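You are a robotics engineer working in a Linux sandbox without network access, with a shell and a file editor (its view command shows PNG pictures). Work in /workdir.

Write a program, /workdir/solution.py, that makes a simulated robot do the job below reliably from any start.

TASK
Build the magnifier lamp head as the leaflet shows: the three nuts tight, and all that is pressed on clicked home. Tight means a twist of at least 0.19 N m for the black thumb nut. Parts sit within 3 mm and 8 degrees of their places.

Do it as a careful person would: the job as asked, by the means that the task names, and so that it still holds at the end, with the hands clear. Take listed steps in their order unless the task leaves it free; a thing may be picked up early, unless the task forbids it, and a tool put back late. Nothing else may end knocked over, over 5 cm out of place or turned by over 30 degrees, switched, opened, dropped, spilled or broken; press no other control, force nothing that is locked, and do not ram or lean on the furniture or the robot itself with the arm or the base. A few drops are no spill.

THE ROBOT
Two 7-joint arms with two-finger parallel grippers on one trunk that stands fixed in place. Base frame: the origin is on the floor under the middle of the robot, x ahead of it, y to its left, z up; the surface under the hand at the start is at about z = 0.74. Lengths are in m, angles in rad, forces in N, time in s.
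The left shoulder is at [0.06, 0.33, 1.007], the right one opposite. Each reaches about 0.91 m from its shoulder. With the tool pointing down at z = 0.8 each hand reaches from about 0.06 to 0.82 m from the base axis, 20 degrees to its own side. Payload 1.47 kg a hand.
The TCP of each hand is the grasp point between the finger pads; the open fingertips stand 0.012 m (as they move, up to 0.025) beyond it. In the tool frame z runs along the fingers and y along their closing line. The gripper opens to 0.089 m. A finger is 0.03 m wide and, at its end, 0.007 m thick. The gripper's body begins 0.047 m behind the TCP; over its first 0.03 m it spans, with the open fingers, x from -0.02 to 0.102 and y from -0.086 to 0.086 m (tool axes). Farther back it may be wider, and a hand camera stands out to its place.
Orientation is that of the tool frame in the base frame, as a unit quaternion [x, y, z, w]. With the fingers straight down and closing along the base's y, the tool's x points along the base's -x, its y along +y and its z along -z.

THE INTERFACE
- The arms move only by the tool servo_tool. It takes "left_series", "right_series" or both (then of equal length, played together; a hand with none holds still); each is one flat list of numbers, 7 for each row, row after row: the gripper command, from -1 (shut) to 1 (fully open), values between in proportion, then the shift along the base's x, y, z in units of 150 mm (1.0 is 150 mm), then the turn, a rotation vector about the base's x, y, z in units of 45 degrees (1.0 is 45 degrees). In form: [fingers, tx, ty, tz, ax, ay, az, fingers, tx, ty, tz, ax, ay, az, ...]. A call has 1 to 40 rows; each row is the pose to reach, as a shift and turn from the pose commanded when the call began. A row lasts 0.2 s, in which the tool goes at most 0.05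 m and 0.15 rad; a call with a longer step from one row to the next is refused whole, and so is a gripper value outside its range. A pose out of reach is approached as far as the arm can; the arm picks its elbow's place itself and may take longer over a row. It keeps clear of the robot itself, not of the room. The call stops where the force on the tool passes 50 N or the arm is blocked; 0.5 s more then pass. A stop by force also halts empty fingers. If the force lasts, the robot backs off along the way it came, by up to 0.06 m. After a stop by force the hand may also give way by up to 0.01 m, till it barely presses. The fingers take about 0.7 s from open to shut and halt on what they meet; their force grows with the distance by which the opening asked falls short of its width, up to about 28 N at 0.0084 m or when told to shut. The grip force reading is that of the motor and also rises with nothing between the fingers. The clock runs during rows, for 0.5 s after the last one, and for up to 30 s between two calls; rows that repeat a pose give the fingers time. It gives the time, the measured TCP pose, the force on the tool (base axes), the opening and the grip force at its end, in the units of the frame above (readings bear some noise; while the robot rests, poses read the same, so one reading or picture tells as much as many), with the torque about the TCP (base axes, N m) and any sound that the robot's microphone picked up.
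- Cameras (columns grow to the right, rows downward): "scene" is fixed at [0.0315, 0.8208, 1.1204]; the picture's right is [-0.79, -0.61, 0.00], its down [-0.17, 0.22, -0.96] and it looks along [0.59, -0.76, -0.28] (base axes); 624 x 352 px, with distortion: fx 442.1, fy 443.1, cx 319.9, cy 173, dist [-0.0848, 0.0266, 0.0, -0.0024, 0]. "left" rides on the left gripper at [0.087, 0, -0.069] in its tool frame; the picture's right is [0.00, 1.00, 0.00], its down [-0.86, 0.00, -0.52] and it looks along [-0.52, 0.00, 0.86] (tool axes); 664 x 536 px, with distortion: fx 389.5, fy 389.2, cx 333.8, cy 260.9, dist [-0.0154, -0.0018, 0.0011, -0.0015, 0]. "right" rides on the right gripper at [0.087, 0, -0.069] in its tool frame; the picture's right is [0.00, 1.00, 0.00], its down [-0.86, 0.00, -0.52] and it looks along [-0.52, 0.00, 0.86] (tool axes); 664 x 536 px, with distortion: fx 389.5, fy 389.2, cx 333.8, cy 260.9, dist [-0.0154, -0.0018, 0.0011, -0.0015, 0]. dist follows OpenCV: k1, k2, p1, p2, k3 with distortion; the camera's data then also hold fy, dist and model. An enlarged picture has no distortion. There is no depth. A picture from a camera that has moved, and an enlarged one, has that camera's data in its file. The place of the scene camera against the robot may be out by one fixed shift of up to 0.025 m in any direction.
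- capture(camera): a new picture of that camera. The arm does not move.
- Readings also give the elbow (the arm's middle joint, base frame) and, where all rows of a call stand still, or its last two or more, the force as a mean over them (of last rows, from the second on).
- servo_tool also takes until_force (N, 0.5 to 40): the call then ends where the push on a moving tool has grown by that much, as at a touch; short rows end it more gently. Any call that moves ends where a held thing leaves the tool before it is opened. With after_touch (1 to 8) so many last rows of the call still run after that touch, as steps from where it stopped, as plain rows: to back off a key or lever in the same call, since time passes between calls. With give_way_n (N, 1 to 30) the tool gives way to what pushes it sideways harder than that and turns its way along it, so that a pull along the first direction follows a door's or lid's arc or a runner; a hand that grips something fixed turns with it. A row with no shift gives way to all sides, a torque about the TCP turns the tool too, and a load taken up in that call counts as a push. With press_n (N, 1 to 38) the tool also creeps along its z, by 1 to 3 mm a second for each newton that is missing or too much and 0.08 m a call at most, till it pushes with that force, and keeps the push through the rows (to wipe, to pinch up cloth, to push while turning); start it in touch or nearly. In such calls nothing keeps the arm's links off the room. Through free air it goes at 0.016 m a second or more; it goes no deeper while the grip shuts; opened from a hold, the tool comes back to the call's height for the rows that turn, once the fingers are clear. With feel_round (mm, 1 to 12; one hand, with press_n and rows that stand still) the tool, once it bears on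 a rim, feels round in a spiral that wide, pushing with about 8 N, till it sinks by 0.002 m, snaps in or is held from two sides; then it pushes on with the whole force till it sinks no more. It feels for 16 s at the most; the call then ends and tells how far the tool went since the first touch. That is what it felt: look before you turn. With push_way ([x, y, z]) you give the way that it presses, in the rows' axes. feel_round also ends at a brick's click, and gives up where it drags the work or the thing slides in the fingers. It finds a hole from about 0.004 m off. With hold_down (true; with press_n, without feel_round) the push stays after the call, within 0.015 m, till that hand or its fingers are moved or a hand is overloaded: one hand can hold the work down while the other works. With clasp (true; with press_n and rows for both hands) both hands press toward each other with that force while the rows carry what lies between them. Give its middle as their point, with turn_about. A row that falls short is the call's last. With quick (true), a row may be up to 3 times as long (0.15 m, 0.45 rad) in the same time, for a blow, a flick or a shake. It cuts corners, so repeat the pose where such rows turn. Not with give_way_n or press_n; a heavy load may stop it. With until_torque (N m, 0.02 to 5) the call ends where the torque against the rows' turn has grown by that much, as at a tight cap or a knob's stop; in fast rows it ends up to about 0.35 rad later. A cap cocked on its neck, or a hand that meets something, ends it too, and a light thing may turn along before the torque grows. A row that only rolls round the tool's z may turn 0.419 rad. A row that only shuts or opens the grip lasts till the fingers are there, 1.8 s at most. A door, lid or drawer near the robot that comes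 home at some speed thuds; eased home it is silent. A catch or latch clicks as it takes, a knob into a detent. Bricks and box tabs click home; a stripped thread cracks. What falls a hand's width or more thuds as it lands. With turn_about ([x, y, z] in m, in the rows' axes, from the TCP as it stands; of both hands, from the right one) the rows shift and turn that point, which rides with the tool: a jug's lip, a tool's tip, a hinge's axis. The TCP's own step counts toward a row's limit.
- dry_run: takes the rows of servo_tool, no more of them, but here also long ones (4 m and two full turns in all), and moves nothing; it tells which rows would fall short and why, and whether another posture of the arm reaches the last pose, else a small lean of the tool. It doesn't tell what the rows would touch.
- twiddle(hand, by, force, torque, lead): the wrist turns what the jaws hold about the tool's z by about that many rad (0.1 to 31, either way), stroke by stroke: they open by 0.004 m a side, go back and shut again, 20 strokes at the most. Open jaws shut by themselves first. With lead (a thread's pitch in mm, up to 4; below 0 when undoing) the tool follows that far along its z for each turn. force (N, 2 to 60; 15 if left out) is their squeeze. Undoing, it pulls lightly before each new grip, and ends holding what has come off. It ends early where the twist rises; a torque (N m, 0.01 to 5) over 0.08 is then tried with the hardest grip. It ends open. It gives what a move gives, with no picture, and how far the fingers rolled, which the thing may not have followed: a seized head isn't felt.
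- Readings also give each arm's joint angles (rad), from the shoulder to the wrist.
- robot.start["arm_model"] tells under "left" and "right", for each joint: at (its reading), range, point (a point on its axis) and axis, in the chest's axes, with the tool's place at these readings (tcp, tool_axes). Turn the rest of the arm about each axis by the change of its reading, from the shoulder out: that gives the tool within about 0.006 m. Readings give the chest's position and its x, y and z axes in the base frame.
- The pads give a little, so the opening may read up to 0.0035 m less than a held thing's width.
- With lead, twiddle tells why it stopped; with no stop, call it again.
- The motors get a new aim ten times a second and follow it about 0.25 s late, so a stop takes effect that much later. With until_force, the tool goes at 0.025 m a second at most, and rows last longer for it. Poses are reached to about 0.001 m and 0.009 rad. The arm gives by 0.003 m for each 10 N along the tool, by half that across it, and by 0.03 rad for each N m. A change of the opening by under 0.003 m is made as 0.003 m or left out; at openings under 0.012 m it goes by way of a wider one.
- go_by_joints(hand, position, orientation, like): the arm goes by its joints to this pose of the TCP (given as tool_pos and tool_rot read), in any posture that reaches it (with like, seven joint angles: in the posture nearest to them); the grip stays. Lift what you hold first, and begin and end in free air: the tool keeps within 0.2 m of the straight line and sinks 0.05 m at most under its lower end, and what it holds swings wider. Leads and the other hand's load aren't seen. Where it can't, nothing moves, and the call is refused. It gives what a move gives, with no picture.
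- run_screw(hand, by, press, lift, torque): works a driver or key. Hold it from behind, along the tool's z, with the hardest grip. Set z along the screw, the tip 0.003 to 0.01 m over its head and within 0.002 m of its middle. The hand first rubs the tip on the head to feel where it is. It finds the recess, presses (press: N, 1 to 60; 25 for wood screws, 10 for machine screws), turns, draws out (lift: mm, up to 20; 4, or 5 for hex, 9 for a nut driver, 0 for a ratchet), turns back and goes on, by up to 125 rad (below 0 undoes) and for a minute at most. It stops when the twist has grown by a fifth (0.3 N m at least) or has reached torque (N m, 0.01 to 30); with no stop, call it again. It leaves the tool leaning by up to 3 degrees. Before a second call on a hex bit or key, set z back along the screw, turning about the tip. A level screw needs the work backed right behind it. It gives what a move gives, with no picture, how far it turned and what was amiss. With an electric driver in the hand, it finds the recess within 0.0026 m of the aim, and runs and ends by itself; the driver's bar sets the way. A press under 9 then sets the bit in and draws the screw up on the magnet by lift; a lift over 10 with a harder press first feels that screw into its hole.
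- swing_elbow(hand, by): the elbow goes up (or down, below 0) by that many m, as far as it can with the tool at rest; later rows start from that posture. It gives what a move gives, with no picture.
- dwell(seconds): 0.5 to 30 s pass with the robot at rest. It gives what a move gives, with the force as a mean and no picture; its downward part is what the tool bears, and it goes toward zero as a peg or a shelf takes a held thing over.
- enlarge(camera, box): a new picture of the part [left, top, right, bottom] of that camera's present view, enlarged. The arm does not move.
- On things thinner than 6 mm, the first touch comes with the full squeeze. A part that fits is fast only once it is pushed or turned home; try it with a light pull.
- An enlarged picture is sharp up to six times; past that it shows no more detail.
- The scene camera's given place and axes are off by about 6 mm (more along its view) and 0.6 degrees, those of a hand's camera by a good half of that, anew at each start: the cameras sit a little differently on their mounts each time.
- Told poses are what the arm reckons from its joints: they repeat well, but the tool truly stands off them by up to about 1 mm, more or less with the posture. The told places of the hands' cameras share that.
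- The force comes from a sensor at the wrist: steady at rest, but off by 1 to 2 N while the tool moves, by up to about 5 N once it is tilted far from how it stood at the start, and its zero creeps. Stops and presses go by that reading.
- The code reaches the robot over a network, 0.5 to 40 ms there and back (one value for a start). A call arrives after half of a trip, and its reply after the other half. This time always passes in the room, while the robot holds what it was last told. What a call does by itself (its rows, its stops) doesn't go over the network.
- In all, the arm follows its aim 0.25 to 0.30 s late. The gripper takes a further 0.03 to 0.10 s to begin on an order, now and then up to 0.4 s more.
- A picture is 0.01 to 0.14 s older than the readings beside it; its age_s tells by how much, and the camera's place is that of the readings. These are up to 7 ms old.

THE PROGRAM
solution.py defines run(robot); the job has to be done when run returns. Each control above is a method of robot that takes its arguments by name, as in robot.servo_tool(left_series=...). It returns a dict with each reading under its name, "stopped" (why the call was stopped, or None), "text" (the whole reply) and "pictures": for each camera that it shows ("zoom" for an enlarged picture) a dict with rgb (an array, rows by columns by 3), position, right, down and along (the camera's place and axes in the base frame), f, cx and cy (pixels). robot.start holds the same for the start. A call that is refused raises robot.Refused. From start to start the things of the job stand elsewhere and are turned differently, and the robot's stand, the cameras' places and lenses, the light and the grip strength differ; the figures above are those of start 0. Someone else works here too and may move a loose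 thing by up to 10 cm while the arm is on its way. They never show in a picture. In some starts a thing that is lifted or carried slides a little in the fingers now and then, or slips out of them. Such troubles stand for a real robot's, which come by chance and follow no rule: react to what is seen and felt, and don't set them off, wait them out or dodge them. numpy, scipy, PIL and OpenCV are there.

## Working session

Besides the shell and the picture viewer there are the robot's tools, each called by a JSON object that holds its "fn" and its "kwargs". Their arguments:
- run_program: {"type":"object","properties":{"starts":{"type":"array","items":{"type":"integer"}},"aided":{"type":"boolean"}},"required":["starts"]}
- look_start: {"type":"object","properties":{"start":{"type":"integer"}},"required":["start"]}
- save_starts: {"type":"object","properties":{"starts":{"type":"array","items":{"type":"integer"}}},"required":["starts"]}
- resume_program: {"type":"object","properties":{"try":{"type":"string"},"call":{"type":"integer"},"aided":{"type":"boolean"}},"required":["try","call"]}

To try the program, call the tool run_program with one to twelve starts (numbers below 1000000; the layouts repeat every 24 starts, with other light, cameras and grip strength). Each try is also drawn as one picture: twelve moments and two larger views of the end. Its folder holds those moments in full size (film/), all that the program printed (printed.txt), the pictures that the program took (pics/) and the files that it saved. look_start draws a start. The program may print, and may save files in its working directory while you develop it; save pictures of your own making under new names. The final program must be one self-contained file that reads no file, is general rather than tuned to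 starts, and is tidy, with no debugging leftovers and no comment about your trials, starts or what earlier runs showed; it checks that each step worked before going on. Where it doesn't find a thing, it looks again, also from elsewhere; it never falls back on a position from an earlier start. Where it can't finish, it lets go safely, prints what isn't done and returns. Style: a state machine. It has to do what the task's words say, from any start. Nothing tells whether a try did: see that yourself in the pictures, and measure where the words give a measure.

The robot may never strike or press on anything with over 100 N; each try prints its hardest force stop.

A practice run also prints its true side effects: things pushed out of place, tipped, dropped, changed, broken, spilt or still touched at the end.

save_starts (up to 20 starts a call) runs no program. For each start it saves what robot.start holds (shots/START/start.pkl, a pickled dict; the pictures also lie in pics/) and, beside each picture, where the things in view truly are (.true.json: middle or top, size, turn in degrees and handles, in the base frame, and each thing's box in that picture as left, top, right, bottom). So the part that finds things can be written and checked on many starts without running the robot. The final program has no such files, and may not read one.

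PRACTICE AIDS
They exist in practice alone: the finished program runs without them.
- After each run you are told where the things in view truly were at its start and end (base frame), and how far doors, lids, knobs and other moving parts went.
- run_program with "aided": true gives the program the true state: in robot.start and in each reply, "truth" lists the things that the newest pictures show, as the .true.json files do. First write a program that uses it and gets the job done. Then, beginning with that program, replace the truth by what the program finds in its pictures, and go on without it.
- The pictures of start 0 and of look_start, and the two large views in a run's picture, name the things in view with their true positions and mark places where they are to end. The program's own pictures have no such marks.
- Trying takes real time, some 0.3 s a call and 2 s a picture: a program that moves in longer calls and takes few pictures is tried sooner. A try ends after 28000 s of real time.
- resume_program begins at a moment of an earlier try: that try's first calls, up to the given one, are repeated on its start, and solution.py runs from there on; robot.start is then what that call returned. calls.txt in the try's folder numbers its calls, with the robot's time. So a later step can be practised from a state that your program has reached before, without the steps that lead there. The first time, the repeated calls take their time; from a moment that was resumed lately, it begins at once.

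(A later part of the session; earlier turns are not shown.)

```bash
cd /workdir && sed -n 330,601p src/g_job.py; cat dev/hooks.py dev/build.sh dev/data.py
```

```text
                             + apart(other.shoulder, self.target))
        return State.INSPECT

    # Putting a part in

    def goal(self, height):
        return self.planner.at_seat(self.seat, self.plan.spin, self.plan.grasp, height)

    def held(self, view):
        return [(self.thing.kind.shape, view.tool @ self.plan.grasp.inverse())]

    def height(self):
        """How high the held part is in the housing, in mm."""
        return self.bench.misfit(self.arm.pose @ self.plan.grasp.inverse(), self.seat)[1]

    def align(self):
        """Brings the part over its seat, by the pictures."""
        arm, seat, kind = self.arm, self.seat, self.seat.kind
        for _ in range(3):
            before = self.bench.housing
            inward = before.R[:, 0] * min(84 - seat.at[0], 0) * 1.3 * MM
            arm.travel(arm.overhead(self.goal(seat.mouth).shifted(inward)))
            self.feel_hold()
            view = arm.look()
            self.bench.locate([view], self.held(view))
            if apart(before.p, self.bench.housing.p) < 0.01:
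                break
        arm.move(arm.overhead(self.goal(seat.mouth)))
        arm.approach(self.goal(seat.mouth + 8), 0.01)
        self.see_hold()
        view = arm.look()
        self.bench.refit([view], self.held(view))
        goal = self.goal(seat.entered)
        if self.planner.rate(arm, goal, (self.plan.width,), self.thing, 0.0) == -np.inf:
            raise Trouble(f"the {kind.name} sits badly in the fingers")
        return State.INSERT

    def insert(self):
        """Lowers the part; where it meets the seat's rim, it tries again a little to the side."""
        arm, seat, kind = self.arm, self.seat, self.seat.kind
        offsets = [0 * UP] + [radius * MM * heading((angle + 30 * radius) * DEG)
                              for radius in (1.1, 2.2) for angle in (0, 180, 60, 240, 120, 300)]
        start = seat.mouth + 2.5
        for attempt, offset in enumerate(offsets):
            arm.approach(self.goal(start).shifted(offset), 2 * MM)
            arm.settle(self.goal(start).shifted(offset))
            self.lower()
            if kind.fixing is Fixing.PRESSED:
                arm.push((9, 17))
                if self.height() < seat.entered:
                    arm.push((24, 31))
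            if arm.snapped or self.height() < seat.entered:
                self.let_go(self.plan.width + kind.letting_go)
                return self.fastening()
            arm.shift(2 * MM * UP)
            if attempt % 3 == 1:
                self.see_hold()
            start = self.height()
        raise Trouble(f"the {kind.name} does not go in")

    def lower(self):
        """Lowers the held part into its seat for as long as a light push takes it farther."""
        for _ in range(3):
            before = self.height()
            self.arm.touch_down((before - self.seat.home + 2) * MM, 3)
            self.feel_hold()
            if self.height() < self.seat.entered or self.height() > before - 0.5:
                return

    def fastening(self):
        self.inspector = self.arm
        return {Fixing.LAID: State.INSPECT, Fixing.SCREWED: State.RUN_DOWN,
                Fixing.PRESSED: State.PRESS,
                Fixing.PRESSED_BY_BOTH: State.PRESS_WITH_BOTH}[self.seat.kind.fixing]

    def tick_off(self):
        seat = self.open_seats.pop(0)
        spin = (self.bench.housing.inverse() @ self.thing.pose).yaw
        period = 2 * np.pi / (seat.kind.symmetry or 1)
        self.bench.seated[seat] = seat.pose() @ level(yaw=round(spin / period) * period)
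        wanted = [seat.kind for seat in self.open_seats]
        self.bench.things = [thing for thing in self.bench.things
                             if thing is not self.thing and thing.kind in wanted]
        self.setbacks = self.picks = 0
        return State.CHOOSE

    # Screwing

    def stand_at(self, seat):
        """Brings an open hand round the nut; gives the tool's yaw there, from the stud's outward way."""
        def comfort(arm, flip):
            return min(arm.comfort(self.planner.at_nut(seat, flip, end * STROKE / 2))
                       for end in (1, -1)) + 0.1 * (arm is self.arm)

        arm, flip = max(itertools.product(self.arms, (0, np.pi)), key=lambda pair: comfort(*pair))
        self.arm.rise()
        self.use(arm).opening = NUT_OPENING
        arm.travel(arm.overhead(self.planner.at_nut(seat, flip)))
        self.bench.locate([arm.look()])
        arm.approach(self.planner.at_nut(seat, flip).shifted(0.02 * UP), 0.01)
        self.bench.locate([arm.look()])
        arm.settle(self.planner.at_nut(seat, flip).shifted(0.02 * UP), 0.5 * MM)
        arm.approach(self.planner.at_nut(seat, flip))
        return flip

    def take_nut(self, seat, flip):
        """Grips the nut at the start of a stroke; gives the way from the TCP to the nut's axis."""
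        arm, start = self.arm, self.planner.at_nut(seat, flip, STROKE / 2)
        arm.move(start)
        arm.settle(start, 0.8 * MM)
        arm.idle_torque = arm.torque
        arm.grip(0.0)
        if abs(arm.gap - NUT_WIDTH) > 2 * MM:
            raise Trouble("the fingers do not hold the nut")
        return (self.bench.housing @ seat.pose().p - start.p) * (1, 1, 0)

    def spin_nut(self, seat, flip):
        """Turns the nut on by one quick stroke; tells whether it has come to bear."""
        axis = self.take_nut(seat, flip)
        self.arm.roll(-STROKE, 0.14, turn_about=axis.tolist(), until_torque=SNUG_TORQUE)
        bears = self.arm.stopped is not None and self.arm.gap > NUT_WIDTH - 4 * MM
        self.arm.grip(NUT_OPENING)
        return bears

    def wrench_nut(self, seat, flip):
        """Turns the nut on by one stroke of small steps; gives the twist that it has borne.

        A stop by torque would spring back and undo it, so the twist is read after each step.
        It counts when it is read twice running.
        """
        arm, axis = self.arm, self.take_nut(seat, flip)
        twist = borne = 0.0
        for _ in range(14):
            arm.roll(-STROKE / 14, turn_about=axis.tolist())
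            last, twist = twist, arm.torque - arm.idle_torque - np.cross(axis, arm.force)[2]
            borne = max(borne, min(last, twist))
            if borne > AMPLE_TORQUE:
                break
        arm.grip(NUT_OPENING)
        return borne

    def run_down(self):
        """Turns the nut down to just over the clamp, which a nut that pulls alone would tilt."""
        seat = self.seat
        turns = (self.bench.misfit(self.thing.pose, seat)[1] - seat.home - 0.3) / THREAD_PITCH
        flip = self.stand_at(seat)
        for count in range(1, 1 + int(turns * 2 * np.pi / STROKE)):
            if self.spin_nut(seat, flip):
                break
            if count % 10 == 0:
                self.bench.locate([self.arm.look()])
        self.thing.pose = self.bench.housing @ seat.pose()
        self.inspector = self.arm
        return State.INSPECT

    def tighten(self):
        """Turns one nut on.  The nuts take turns: once till they bear, then hard, for some rounds.

        Fingers too weak for an ample twist go on for a few strokes once the nut is tight.
        """
        seat, hard = self.twists_due[0]
        flip, twists = self.stand_at(seat), []
        for _ in range(20):
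            if hard:
                twists.append(self.wrench_nut(seat, flip))
                done = twists[-1] > AMPLE_TORQUE or np.sum(np.greater(twists, TIGHT_TORQUE)) == 3
            else:
                done = self.spin_nut(seat, flip)
            if done:
                self.arm.rise()
                self.twists_due.pop(0)
                return State.CHOOSE
        raise Trouble("a nut does not get tight")

    # Pressing

    def press(self):
        """Presses the part with the fingertips until it clicks home."""
        seat, kind = self.seat, self.seat.kind
        if self.arm.snapped:
            return State.TICK_OFF
        self.arm.rise()
        arm, tool = self.planner.for_press(self.thing, seat, [self.arm, self.arm.partner])
        self.use(arm).opening = WIDE_OPEN
        arm.travel(arm.overhead(tool))
        before = self.bench.housing
        self.bench.locate([arm.look()], [(kind.shape, before @ seat.pose())])
        above = (self.bench.housing @ before.inverse() @ tool).shifted(
            UP * (seat.entered - seat.home + 3) * MM)
        arm.opening, arm.snapped = kind.straddle, False
        arm.approach(above, 0.01)
        arm.settle(above, 0.6 * MM)
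        arm.touch_down((seat.entered - seat.home + 6) * MM, 3)
        arm.push((15, 24, 31, 38))
        arm.rise()
        if not arm.snapped:
            raise Trouble(f"the {kind.name} does not click home")
        return State.TICK_OFF

    def press_with_both(self):
        """Presses a wide ring home with one hand on each side of it."""
        seat, housing = self.seat, self.bench.housing
        top = seat.entered + 9 + 4
        self.arm.rise()
        for arm in sorted(self.arms, key=lambda arm: arm is not self.arm):
            arm.opening, arm.snapped = 0.0, False
            tip = housing.p + np.array([0, 92 * arm.sign, top]) * MM
            above = Pose(tip + UP * tip_length(0.0), attitude(0.0))
            arm.travel(arm.overhead(above))
            arm.approach(above, 0.01)
            arm.settle(above, 0.8 * MM)
        left, right = self.arms
        for force in (4, 9, 14, 19, 25):
            left.servo({**left.still(4), **right.still(4)}, press_n=force,
                       push_way=(-UP - 0.135 * (left.outward + right.outward)).tolist())
            if left.snapped:
                break
        for arm in self.arms:
            arm.unload()
        for arm in self.arms:
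            arm.rise()
        if not left.snapped:
            raise Trouble(f"the {seat.kind.name} does not click home")
        return State.TICK_OFF

    # Setbacks and the end

    def put_away(self):
        """Empties the hand: what it still holds is set down on the mat."""
        arm, plan = self.arm, self.plan
        if self.carrying and arm.gap > 2 * MM:
            arm.rise()
            self.thing.pose = arm.pose @ plan.grasp.inverse()
            plan.release_pitch = np.clip(pitch_of(plan.grasp.R), *PITCH_RANGE)
            rest = self.planner.rest_for(plan, [arm])
            if rest is None:
                raise Trouble(f"there is no room to set the {self.thing.kind.name} down")
            arm.travel(arm.overhead(rest))
            arm.approach(rest.shifted(UP * 0.015))
            arm.touch_down(0.02, 2.5)
        self.carrying = False
        for arm in self.arms:
            if arm.pose.p[2] < TRAVEL_Z - 4 * MM:
                arm.grip(min(arm.gap + 8 * MM, WIDE_OPEN) if arm.gap > 2 * MM else 0.0)
            arm.straighten()
            arm.opening = WIDE_OPEN

    def recover(self):
        self.put_away()
        if self.bench is None:
            return State.EXPLORE
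        return State.CALIBRATE

    def give_up(self):
        self.put_away()
        return State.FINISH

    def finish(self):
        for arm in self.arms:
            arm.park()
        return State.DONE

    def report(self):
        missing = [f"{seat.kind.name} not fitted" for seat in self.open_seats]
        missing += ["thumb nut not tight"] * len({seat for seat, _ in self.twists_due})
        print("Not done: " + ", ".join(missing) if missing else "The lamp head is built.")


def run(robot):
    job = Job(robot)
    job.run()
    job.report()


# ===== development hooks =====
import pickle, time as _time, traceback
MAXSET = 4
STARTS = {(0.468, 0.257, 0.997): 3, (0.412, 0.211, 1.097): 8, (0.453, 0.246, 1.016): 5, (0.456, 0.081, 1.023): 17, (0.363, 0.144, 1.086): 9, (0.443, 0.137, 1.003): 2, (0.462, 0.238, 1.066): 11, (0.415, 0.206, 1.088): 25, (0.381, 0.091, 1.097): 13, (0.451, 0.106, 1.005): 6, (0.442, 0.137, 1.019): 14, (0.381, 0.091, 1.078): 19, (0.465, 0.287, 1.018): 24, (0.423, 0.188, 1.004): 7, (0.424, 0.186, 1.007): 0, (0.411, 0.211, 1.048): 10, (0.365, 0.142, 1.082): 18, (0.367, 0.136, 1.09): 15, (0.447, 0.122, 1.043): 12, (0.461, 0.031, 1.013): 16, (0.42, 0.194, 1.043): 4, (0.439, 0.148, 1.015): 1}
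np.set_printoptions(precision=1, suppress=True, linewidth=200)
_LOG = open('log.txt', 'w'); _VIEWS = []; _J = {}
def L(*a):
    j = _J.get('job'); t = j.arms[0].readings['time_s'] if j else 0
    print(f'{t:7.1f}', *a, file=_LOG, flush=True)
def ps(p): return f"{p.p*1e3} tilt {p.tilt/DEG:.1f} az {azimuth(p.R[:,2])/DEG:.0f} yaw {p.yaw/DEG:.1f}"
def truth_of(name, near):
    if not _J['aided']: return ''
    ts = [t for t in _J['truth'] if name.split()[-1] in t['name'] and name.split()[0] in t['name']]
    t = min(ts, key=lambda t: np.linalg.norm(np.subtract(t['centre'], near)), default=None)
    return f"TRUE {np.array(t['centre'])*1e3} T{t['tilt']} y{t['yaw']}" if t else 'TRUE none'
class Rb:
    def __init__(s, r): s.r = r; s.n = 0
    def __getattr__(s, n):
        f = getattr(s.r, n)
        if n in ('Refused', 'start'): return f
        def g(**k):
            s.n += 1
            try: r = f(**k)
            except s.r.Refused as e: L('   REFUSED', n, str(e)[:200]); raise
            if r.get('truth') and n == 'enlarge': _J['truth'] = r['truth']
            if n == 'go_by_joints': L('   JOINTS', k['hand'], r['stopped'])
            if n == 'swing_elbow': L('   swing', k['hand'], r[k['hand'] + '_elbow'], round(r[k['hand'] + '_joint angles'][6] / DEG), r['stopped'])
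            if n == 'dry_run':
                if 'fall short' in r['text']: L('   dry', r['text'][:110].replace('\n', '|').replace(' hand would fall short:',''))
                return r
            ex = ' | '.join(l for l in r['text'].split('\n') if not l.startswith(('left_', 'right_', 'chest', 'time_s', 'left joints', 'right joints', 'stops so far')))
            opts = {a: b for a, b in k.items() if not a.endswith('series') and a not in ('push_way', 'give_way_n', 'turn_about')}
            if n == 'servo_tool' and (ex or 'press_n' in opts or VERBOSE):
                for h in ('left', 'right'):
                    if h + '_series' in k: L(f'   #{s.n}', h[0], opts, np.array(r[h + '_tool_pos']) * 1e3, 'F', r[h + '_contact_force'], 'Tz', r[h + '_torque'][2], 'gap', r[h + '_finger_gap'], ex.replace("the force on the tool changed by as much as was asked; the commanded pos","TOUCH")[:(60 if "TOUCH" in ex or "changed by" in ex else 150)])
            return r
        return g
def _wrap(cls, name, after):
    f = getattr(cls, name)
    def g(self, *a, **k):
        t = _time.process_time(); r = f(self, *a, **k); after(self, r, _time.process_time() - t, *a, **k); return r
    setattr(cls, name, g)
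_View = View.__init__
def _vinit(self, picture, camera, gap):
    _View(self, picture, camera, gap); self.n = len(_VIEWS)
    _VIEWS.append(dict(pic={**picture, 'rgb': cv2.imencode('.jpg', picture['rgb'], [1, 97])[1]}, mount=(camera.mount.p, camera.mount.R), corr=(camera.correction.p, camera.correction.R), balance=camera.balance, gap=gap, state=_J.get('state')))
View.__init__ = _vinit
_fit = fit
def fit(views, shape, pose, *a, **k):
    r = _fit(views, shape, pose, *a, **k)
    import sys
    who = sys._getframe(1).f_code.co_name
    if who in ('refit', 'pick', 'recognise'):
        d = (r.pose @ shape.middle - pose @ shape.middle) * 1e3; w = turn_vector(r.pose.R @ pose.R.T) / DEG
        if who == 'see_hold': d, w = d @ views[0].tool.R, w @ views[0].tool.R
        L('  fit', who, [v.n for v in views], f'{r.matched}/{r.visible}', 'moved', d, w, 'at', r.pose @ shape.middle * 1e3 if shape not in (HOUSING, HOODED_HOUSING) else r.pose.p * 1e3)
        _VIEWS[views[0].n].setdefault('fits', []).append((who, [v.n for v in views], next((k.name for k in KINDS if k.shape is shape), 'housing'), r.pose.p, r.pose.R))
    return r
_wrap(Bench, 'recognise', lambda s, r, t, views, th, *a: L('  recognise', th.kind.name, [v.n for v in views], r and (r @ th.kind.shape.middle * 1e3, round(r.tilt / DEG, 1), round(r.yaw / DEG, 1)), 'was', th.middle * 1e3, truth_of(th.kind.name, th.middle), f'{t:.1f}s'))
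_wrap(Bench, 'take_stock', lambda s, r, t, views, *a: L('  stock', [v.n for v in views], ' '.join(f"{th.kind.name[:6]}({th.middle[0]*1e3:.0f},{th.middle[1]*1e3:.0f})" for th in s.things), 'housing', ps(s.housing), 'mat', s.mat[1].p * 1e3, s.mat[0].solids[0].high * 1e3, round(s.mat[1].yaw / DEG, 2), f'{t:.1f}s'))
def _plan(s, p, t, *a):
    L('  plan', p and f"{p.arm.side} merit {p.merit:.2f} w {p.width*1e3:.0f} pick {p.pick.p*1e3} pitch {pitch_of(p.pick.R)/DEG:.0f} twist {p.arm.twist_at(p.pick)/DEG:.0f} spin {p.spin and round(p.spin/DEG)} rest {p.rest and (p.rest.p*1e3, round(p.release_pitch/DEG), round(p.arm.twist_at(p.rest)/DEG))}", f'{t:.1f}s')
_wrap(Planner, 'to_seat', _plan); _wrap(Planner, 'to_rest', _plan)
_roll = Arm.roll
def _r(s, angle, *a, **k):
    y, F0, T0 = s.pose.yaw, s.force, s.reading('torque')[2]
    _roll(s, angle, *a, **k)
    if 'until_torque' in k: L('  stroke', round(wrap(y - s.pose.yaw) / DEG, 1), s.pose.p * 1e3, F0, T0, s.force, s.reading('torque')[2], s.gap, 'STOP' if s.stopped else '')
Arm.roll = _r
_wrap(Arm, 'push', lambda s, r, t, f: L('  pushed', f, s.pose.p * 1e3, s.force, s.snapped, 'height %.1f' % _J['job'].height() if _J['job'].carrying else ''))
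_wrap(Arm, 'touch_down', lambda s, r, t, d, f: L('  touch', f, s.pose.p * 1e3, s.force, 'height %.1f' % _J['job'].height() if _J['job'].carrying and _J['state'] == 'INSERT' else ''))
_tick = Job.tick_off
def _t(s):
    k, m = s.seat.kind, s.bench.housing @ s.seat.pose() @ s.seat.kind.shape.middle
    if _J['aided'] and k.fixing in (Fixing.PRESSED, Fixing.PRESSED_BY_BOTH): s.arm.rise(); s.arm.look(); L('  DONE', k.name, m * 1e3, truth_of(k.name, m))
    r = _tick(s)
    if STEPS: s.bench.things = _J.pop('keep', s.bench.things)
    return r
def _t2(s):
    _J['keep'] = [t for t in s.bench.things if t is not s.thing and any(q.kind is t.kind and q not in s.bench.seated and q is not s.seat for q in LEAFLET)]
    return _t(s)
Job.tick_off = _t2
def run(robot):
    rb = Rb(robot); job = Job(rb); _J.update(job=job, aided='truth' in robot.start, truth=[])
    start = STARTS[min(STARTS, key=lambda k: np.linalg.norm(np.subtract(k, robot.start['left_tool_pos'])))]
    steps = STEPS.get(start) if isinstance(STEPS, dict) else STEPS
    if steps:
        job.open_seats = [LEAFLET[i] for i in steps]
        if 3 not in steps: job.twists_due = []
        _ts = Bench.take_stock
        Bench.take_stock = lambda s, views, kinds, margin: _ts(s, views, [k for k in KINDS if any(seat.kind is k and seat not in s.seated for seat in LEAFLET)], margin)
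    for st in State:
        if st is State.DONE: continue
        def mk(st, f):
            def g():
                _J['state'] = st.name; a = job.arm
                L(st.name, job.open_seats[0].kind.name if job.open_seats else '', f'#{rb.n}', a.side[0], f'tw {a.twist/DEG:.0f}/{a.twist_at(a.pose)/DEG:.0f} elbow {a.reading("elbow")[2]:.2f}')
                if (a.readings['time_s'] > LIMIT or job.setbacks > MAXSET) and st not in (State.FINISH, State.GIVE_UP): return State.FINISH
                try: return f()
                except Trouble as e: L('TROUBLE', e); raise
            return g
        setattr(job, st.name.lower(), mk(st, getattr(job, st.name.lower())))
    try: job.run(); print('open', len(job.open_seats), 'slack', len(job.twists_due))
    except Exception: L(traceback.format_exc()); print(traceback.format_exc()[-600:])
    finally:
        pickle.dump(_VIEWS, open('views.pkl', 'wb')); print('time', job.arms[0].readings['time_s'], 'calls', rb.n, 'views', len(_VIEWS))
def nuts_true(job):
    if not _J['aided']: return ''
    out = []
    for at in STUDS:
        p = job.bench.housing @ (np.array([*at, 40]) * MM)
        t = [q for q in _J['truth'] if 'nut' in q['name'] and apart(q['centre'], p) < 0.01]
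        out.append(f"{t[0]['yaw']:.0f}/{t[0]['centre'][2]*1e3:.0f}" if t else '-')
    return ' '.join(out)
_wr = Job.wrench_nut
def _w(s, seat, flip):
    tw = []; roll = s.arm.roll
    def r(a, **k):
        roll(a, **k); tw.append(round(100 * (s.arm.reading("torque")[2] - s.arm.idle_torque - np.cross(k['turn_about'], s.arm.force)[2])))
    s.arm.roll = r; before = nuts_true(s)
    try: res = _wr(s, seat, flip)
    finally: del s.arm.roll
    if _J['aided']: s.arm.look()
    L('  wrench', LEAFLET.index(seat) - 3, tw, round(res, 2), 'nuts', before, '->', nuts_true(s)); return res
Job.wrench_nut = _w
_fh = fit_held
def fit_held(view, kind, expected):
    t = _time.process_time(); r = _fh(view, kind, expected); m = kind.shape.middle
    L('  fit see_hold', [view.n], f'{r.matched}/{r.visible}', 'moved', (r.pose @ m - expected @ m) * 1e3 @ view.tool.R, turn_vector(r.pose.R @ expected.R.T) / DEG @ view.tool.R, f'{_time.process_time() - t:.1f}s', truth_of(kind.name, expected @ m), 'seen', r.pose @ m * 1e3)
    _VIEWS[view.n].setdefault('fits', []).append(('see_hold', [view.n], kind.name, r.pose.p, r.pose.R)); _VIEWS[view.n]['expected'] = (kind.name, expected.p, expected.R)
    return r
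#!/bin/bash
# usage: build.sh [final] | build.sh "STEPS" LIMIT VERBOSE [extra patch file]
cd /workdir
if [ "$1" = final ]; then cat src/[a-z]_*.py > solution.py; else
(cat src/[a-z]_*.py; echo; echo "STEPS=${1:-None}; LIMIT=${2:-4000}; VERBOSE=${3:-0}"; cat dev/hooks.py $4) > solution.py; fi
python3 -c "import ast;ast.parse(open('solution.py').read())" && (python3 -m pyflakes solution.py 2>/dev/null | head); wc -l solution.py
import pickle,glob,sys,time,numpy as np,cv2,os
np.set_printoptions(precision=1,suppress=True,linewidth=190)
for f in sorted(glob.glob('/workdir/src/[a-z]_*.py')): exec(compile(open(f).read(),f,'exec'))
def views(run):
    V=pickle.load(open(glob.glob(f'/workdir/runs/{run}*/views.pkl')[0],'rb'))
    class Lazy:
        def __len__(s): return len(V)
        def __getitem__(s,i):
            d=V[i]; v=View({**d['pic'],'rgb':cv2.imdecode(d['pic']['rgb'],1)},Camera(Pose(*d['mount']),Pose(*d['corr']),d['balance']),d['gap']); v.d=d; return v
    return Lazy()
def draw(v,shape,pose,cover=(),sc=1.0,window=0.8e-3,im=None):
    if im is None: im=cv2.resize(v.rgb[...,::-1],None,fx=sc,fy=sc,interpolation=cv2.INTER_CUBIC)
    P,pl,seen=trace(v,shape,pose,window,cover); m=np.abs((pl*(P-v.camera.p)).sum(1))<window/2
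    for u,s in zip((v.project(P)+0.5)*sc-0.5,seen&m): cv2.circle(im,(int(u[0]*16),int(u[1]*16)),20,(0,255,0) if s else (0,0,255),-1,cv2.LINE_AA,4)
    return im
def grid(ims,cols):
    h=max(i.shape[0] for i in ims); w=max(i.shape[1] for i in ims)
    ims=[np.pad(i,((0,h-i.shape[0]),(0,w-i.shape[1]),(0,0))) for i in ims]
    while len(ims)%cols: ims=ims+[ims[0]*0]
    return np.vstack([np.hstack(ims[i:i+cols]) for i in range(0,len(ims),cols)])
SH={k.name:k.shape for k in KINDS}; SH['housing']=HOUSING
```

```bash
cd /workdir && cat dev/show.py dev/lg.sh dev/ed.py; ls runs | tail -30; python3 dev/show.py 029_start5 0.5 4 $(grep -m1 stock runs/029_start5*/log.txt | sed 's/.*stock \[\([^]]*\)\].*/\1/' | tr -d ',')
```

```text
# show.py run scale cols n1 n2 ... : views with their fits drawn (suffix r = raw)
exec(open('/workdir/dev/data.py').read())
V=views(sys.argv[1]); sc=float(sys.argv[2]); ims=[]
for a in sys.argv[4:]:
    n=int(a.rstrip('r')); v=V[n]; im=cv2.resize(v.rgb[...,::-1],None,fx=sc,fy=sc,interpolation=cv2.INTER_AREA)
    if not a.endswith('r'):
        last={}
        for m in range(max(0,n-3),n+1):
            for who,ns,name,p,R in V[m].d.get('fits',[]):
                if n in ns: last[name]=Pose(p,R)
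        for name,p in last.items(): draw(v,SH[name],p,sc=sc,im=im)
    im=np.ascontiguousarray(im[::-1,::-1]); cv2.putText(im,f"{n} {v.d['state']}",(3,14),0,0.5,(0,255,255),1); ims.append(im)
cv2.imwrite('/tmp/a.png',grid(ims,int(sys.argv[3])))
#!/bin/bash
# lg.sh run from to
awk -v a=${2:-0} -v b=${3:-99999} '$1>=a && $1<=b' /workdir/runs/$1/log.txt | grep -v "CHOOSE\|DRAW_NEAR\|DECIDE\|RECOVER\|CALIBRATE\|TICK_OFF\|fit pick\|fit recognise\|stopped in row.*TOUCH" | sed 's/np.float64//g; s/array//g; s/  */ /g; s/elbow/e/' | cut -c1-${4:-190}
import glob
def rep(a,b,n=1):
    hits=[f for f in glob.glob('/workdir/src/*.py') if a in open(f).read()]
    assert len(hits)==1,(len(hits),a[:80])
    s=open(hits[0]).read(); assert s.count(a)==n,(s.count(a),a[:80])
    open(hits[0],'w').write(s.replace(a,b))
def between(a,b,new):
    hits=[f for f in glob.glob('/workdir/src/*.py') if a in open(f).read()]
    assert len(hits)==1,(len(hits),a[:80])
    s=open(hits[0]).read(); assert s.count(a)==1,a
    i=s.index(a); j=s.index(b,i+1) if b else len(s)
    open(hits[0],'w').write(s[:i]+new+s[j:])
020_start2
020_start4
021_start0
022_start0
023_start0
023_start2
023_start4
024_start2
025_start2
026_start2
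027_start0
027_start2
027_start4
028_start0
028_start2
028_start4
028_start6
029_start0
029_start1
029_start11
029_start2
029_start3
029_start4
029_start5
029_start9
030_start4
031_start4
032_start4
033_start11
033_start2
```

View /workdir/start0/pics/000_scene.png

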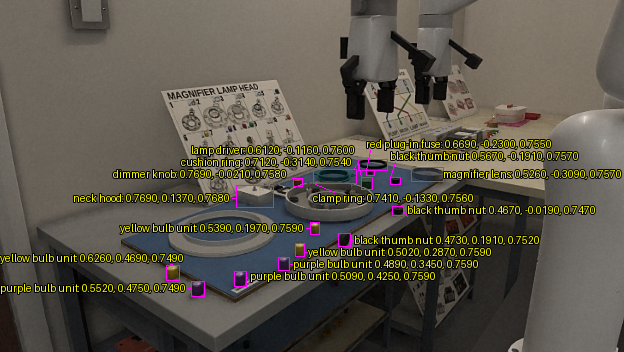

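View /tmp/a.png

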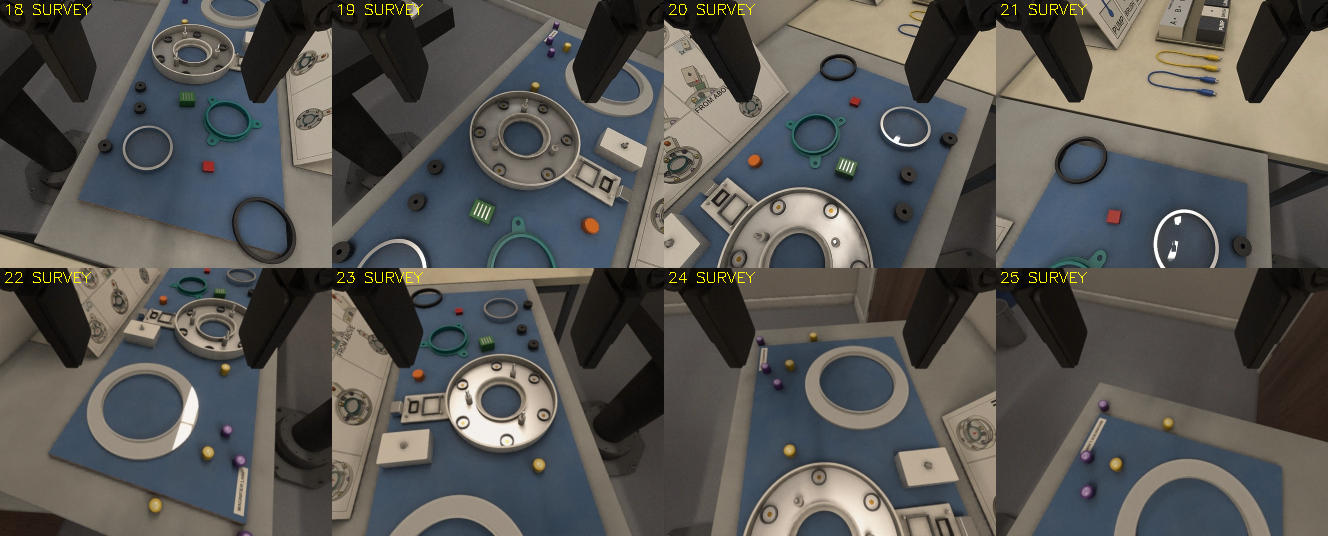

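```bash
cd /workdir && python3 dev/show.py 029_start0 0.5 4 293r 294r 295r 296r 297r 298r 299r 300r 301r 302r 303r 304r; grep -n "stock" runs/029_start0/log.txt | cut -c1-200
```

```text
7:  103.9   stock [18, 19, 20, 21, 22, 23, 24, 25] cushio(712,-313) magnif(526,-308) clamp (731,-132) neck h(769,138) diffus(680,313) thumb (470,-20) thumb (474,189) thumb (567,-195) thumb (605,159) t
73:  328.8   stock [53, 54, 55, 56, 57, 58, 59, 60] clamp (716,-134) neck h(769,138) diffus(680,312) thumb (468,-18) thumb (474,190) thumb (566,-194) thumb (453,-264) thumb (521,1) thumb (693,4) thumb
155:  589.3   stock [76, 77, 78, 79, 80, 81, 82, 83] clamp (720,-121) neck h(769,138) diffus(680,312) thumb (368,344) thumb (431,-349) thumb (413,-364) thumb (473,191) thumb (394,-274) thumb (469,-18)
193:  741.0   stock [101, 102, 103, 104, 105, 106, 107, 108] neck h(769,138) diffus(680,313) thumb (468,-18) thumb (474,190) thumb (567,-192) thumb (453,-264) thumb (521,-0) thumb (693,4) thumb (519,1
664: 2601.1   stock [245, 246, 247, 248, 249, 250, 251, 252] neck h(769,138) diffus(680,313) fuse(674,-255) lamp d(609,-108) dimmer(770,-21) housing [602.7  59.8 750.1] tilt 0.0 az 0 yaw -0.3 mat [651
792: 2994.6   stock [293, 294, 295, 296, 297, 298, 299, 300]  housing [602.5  59.3 750. ] tilt 0.0 az 0 yaw -0.4 mat [651.   57.7 750. ] [163.  397.8   0. ] 0.0 1.9s
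803: 3053.9   stock [305, 306, 307, 308, 309, 310, 311, 312]  housing [602.2  59.7 750.3] tilt 0.0 az 0 yaw -0.5 mat [651.   57.7 750. ] [163.  397.8   0. ] 0.0 1.7s
815: 3111.8   stock [317, 318, 319, 320, 321, 322, 323, 324]  housing [602.4  59.4 750.3] tilt 0.0 az 0 yaw -0.5 mat [651.   57.7 750. ] [163.  397.8   0. ] 0.0 1.8s
827: 3169.4   stock [329, 330, 331, 332, 333, 334, 335, 336]  housing [602.4  59.5 750.3] tilt 0.0 az 0 yaw -0.5 mat [651.   57.7 750. ] [163.  397.8   0. ] 0.0 1.9s
```

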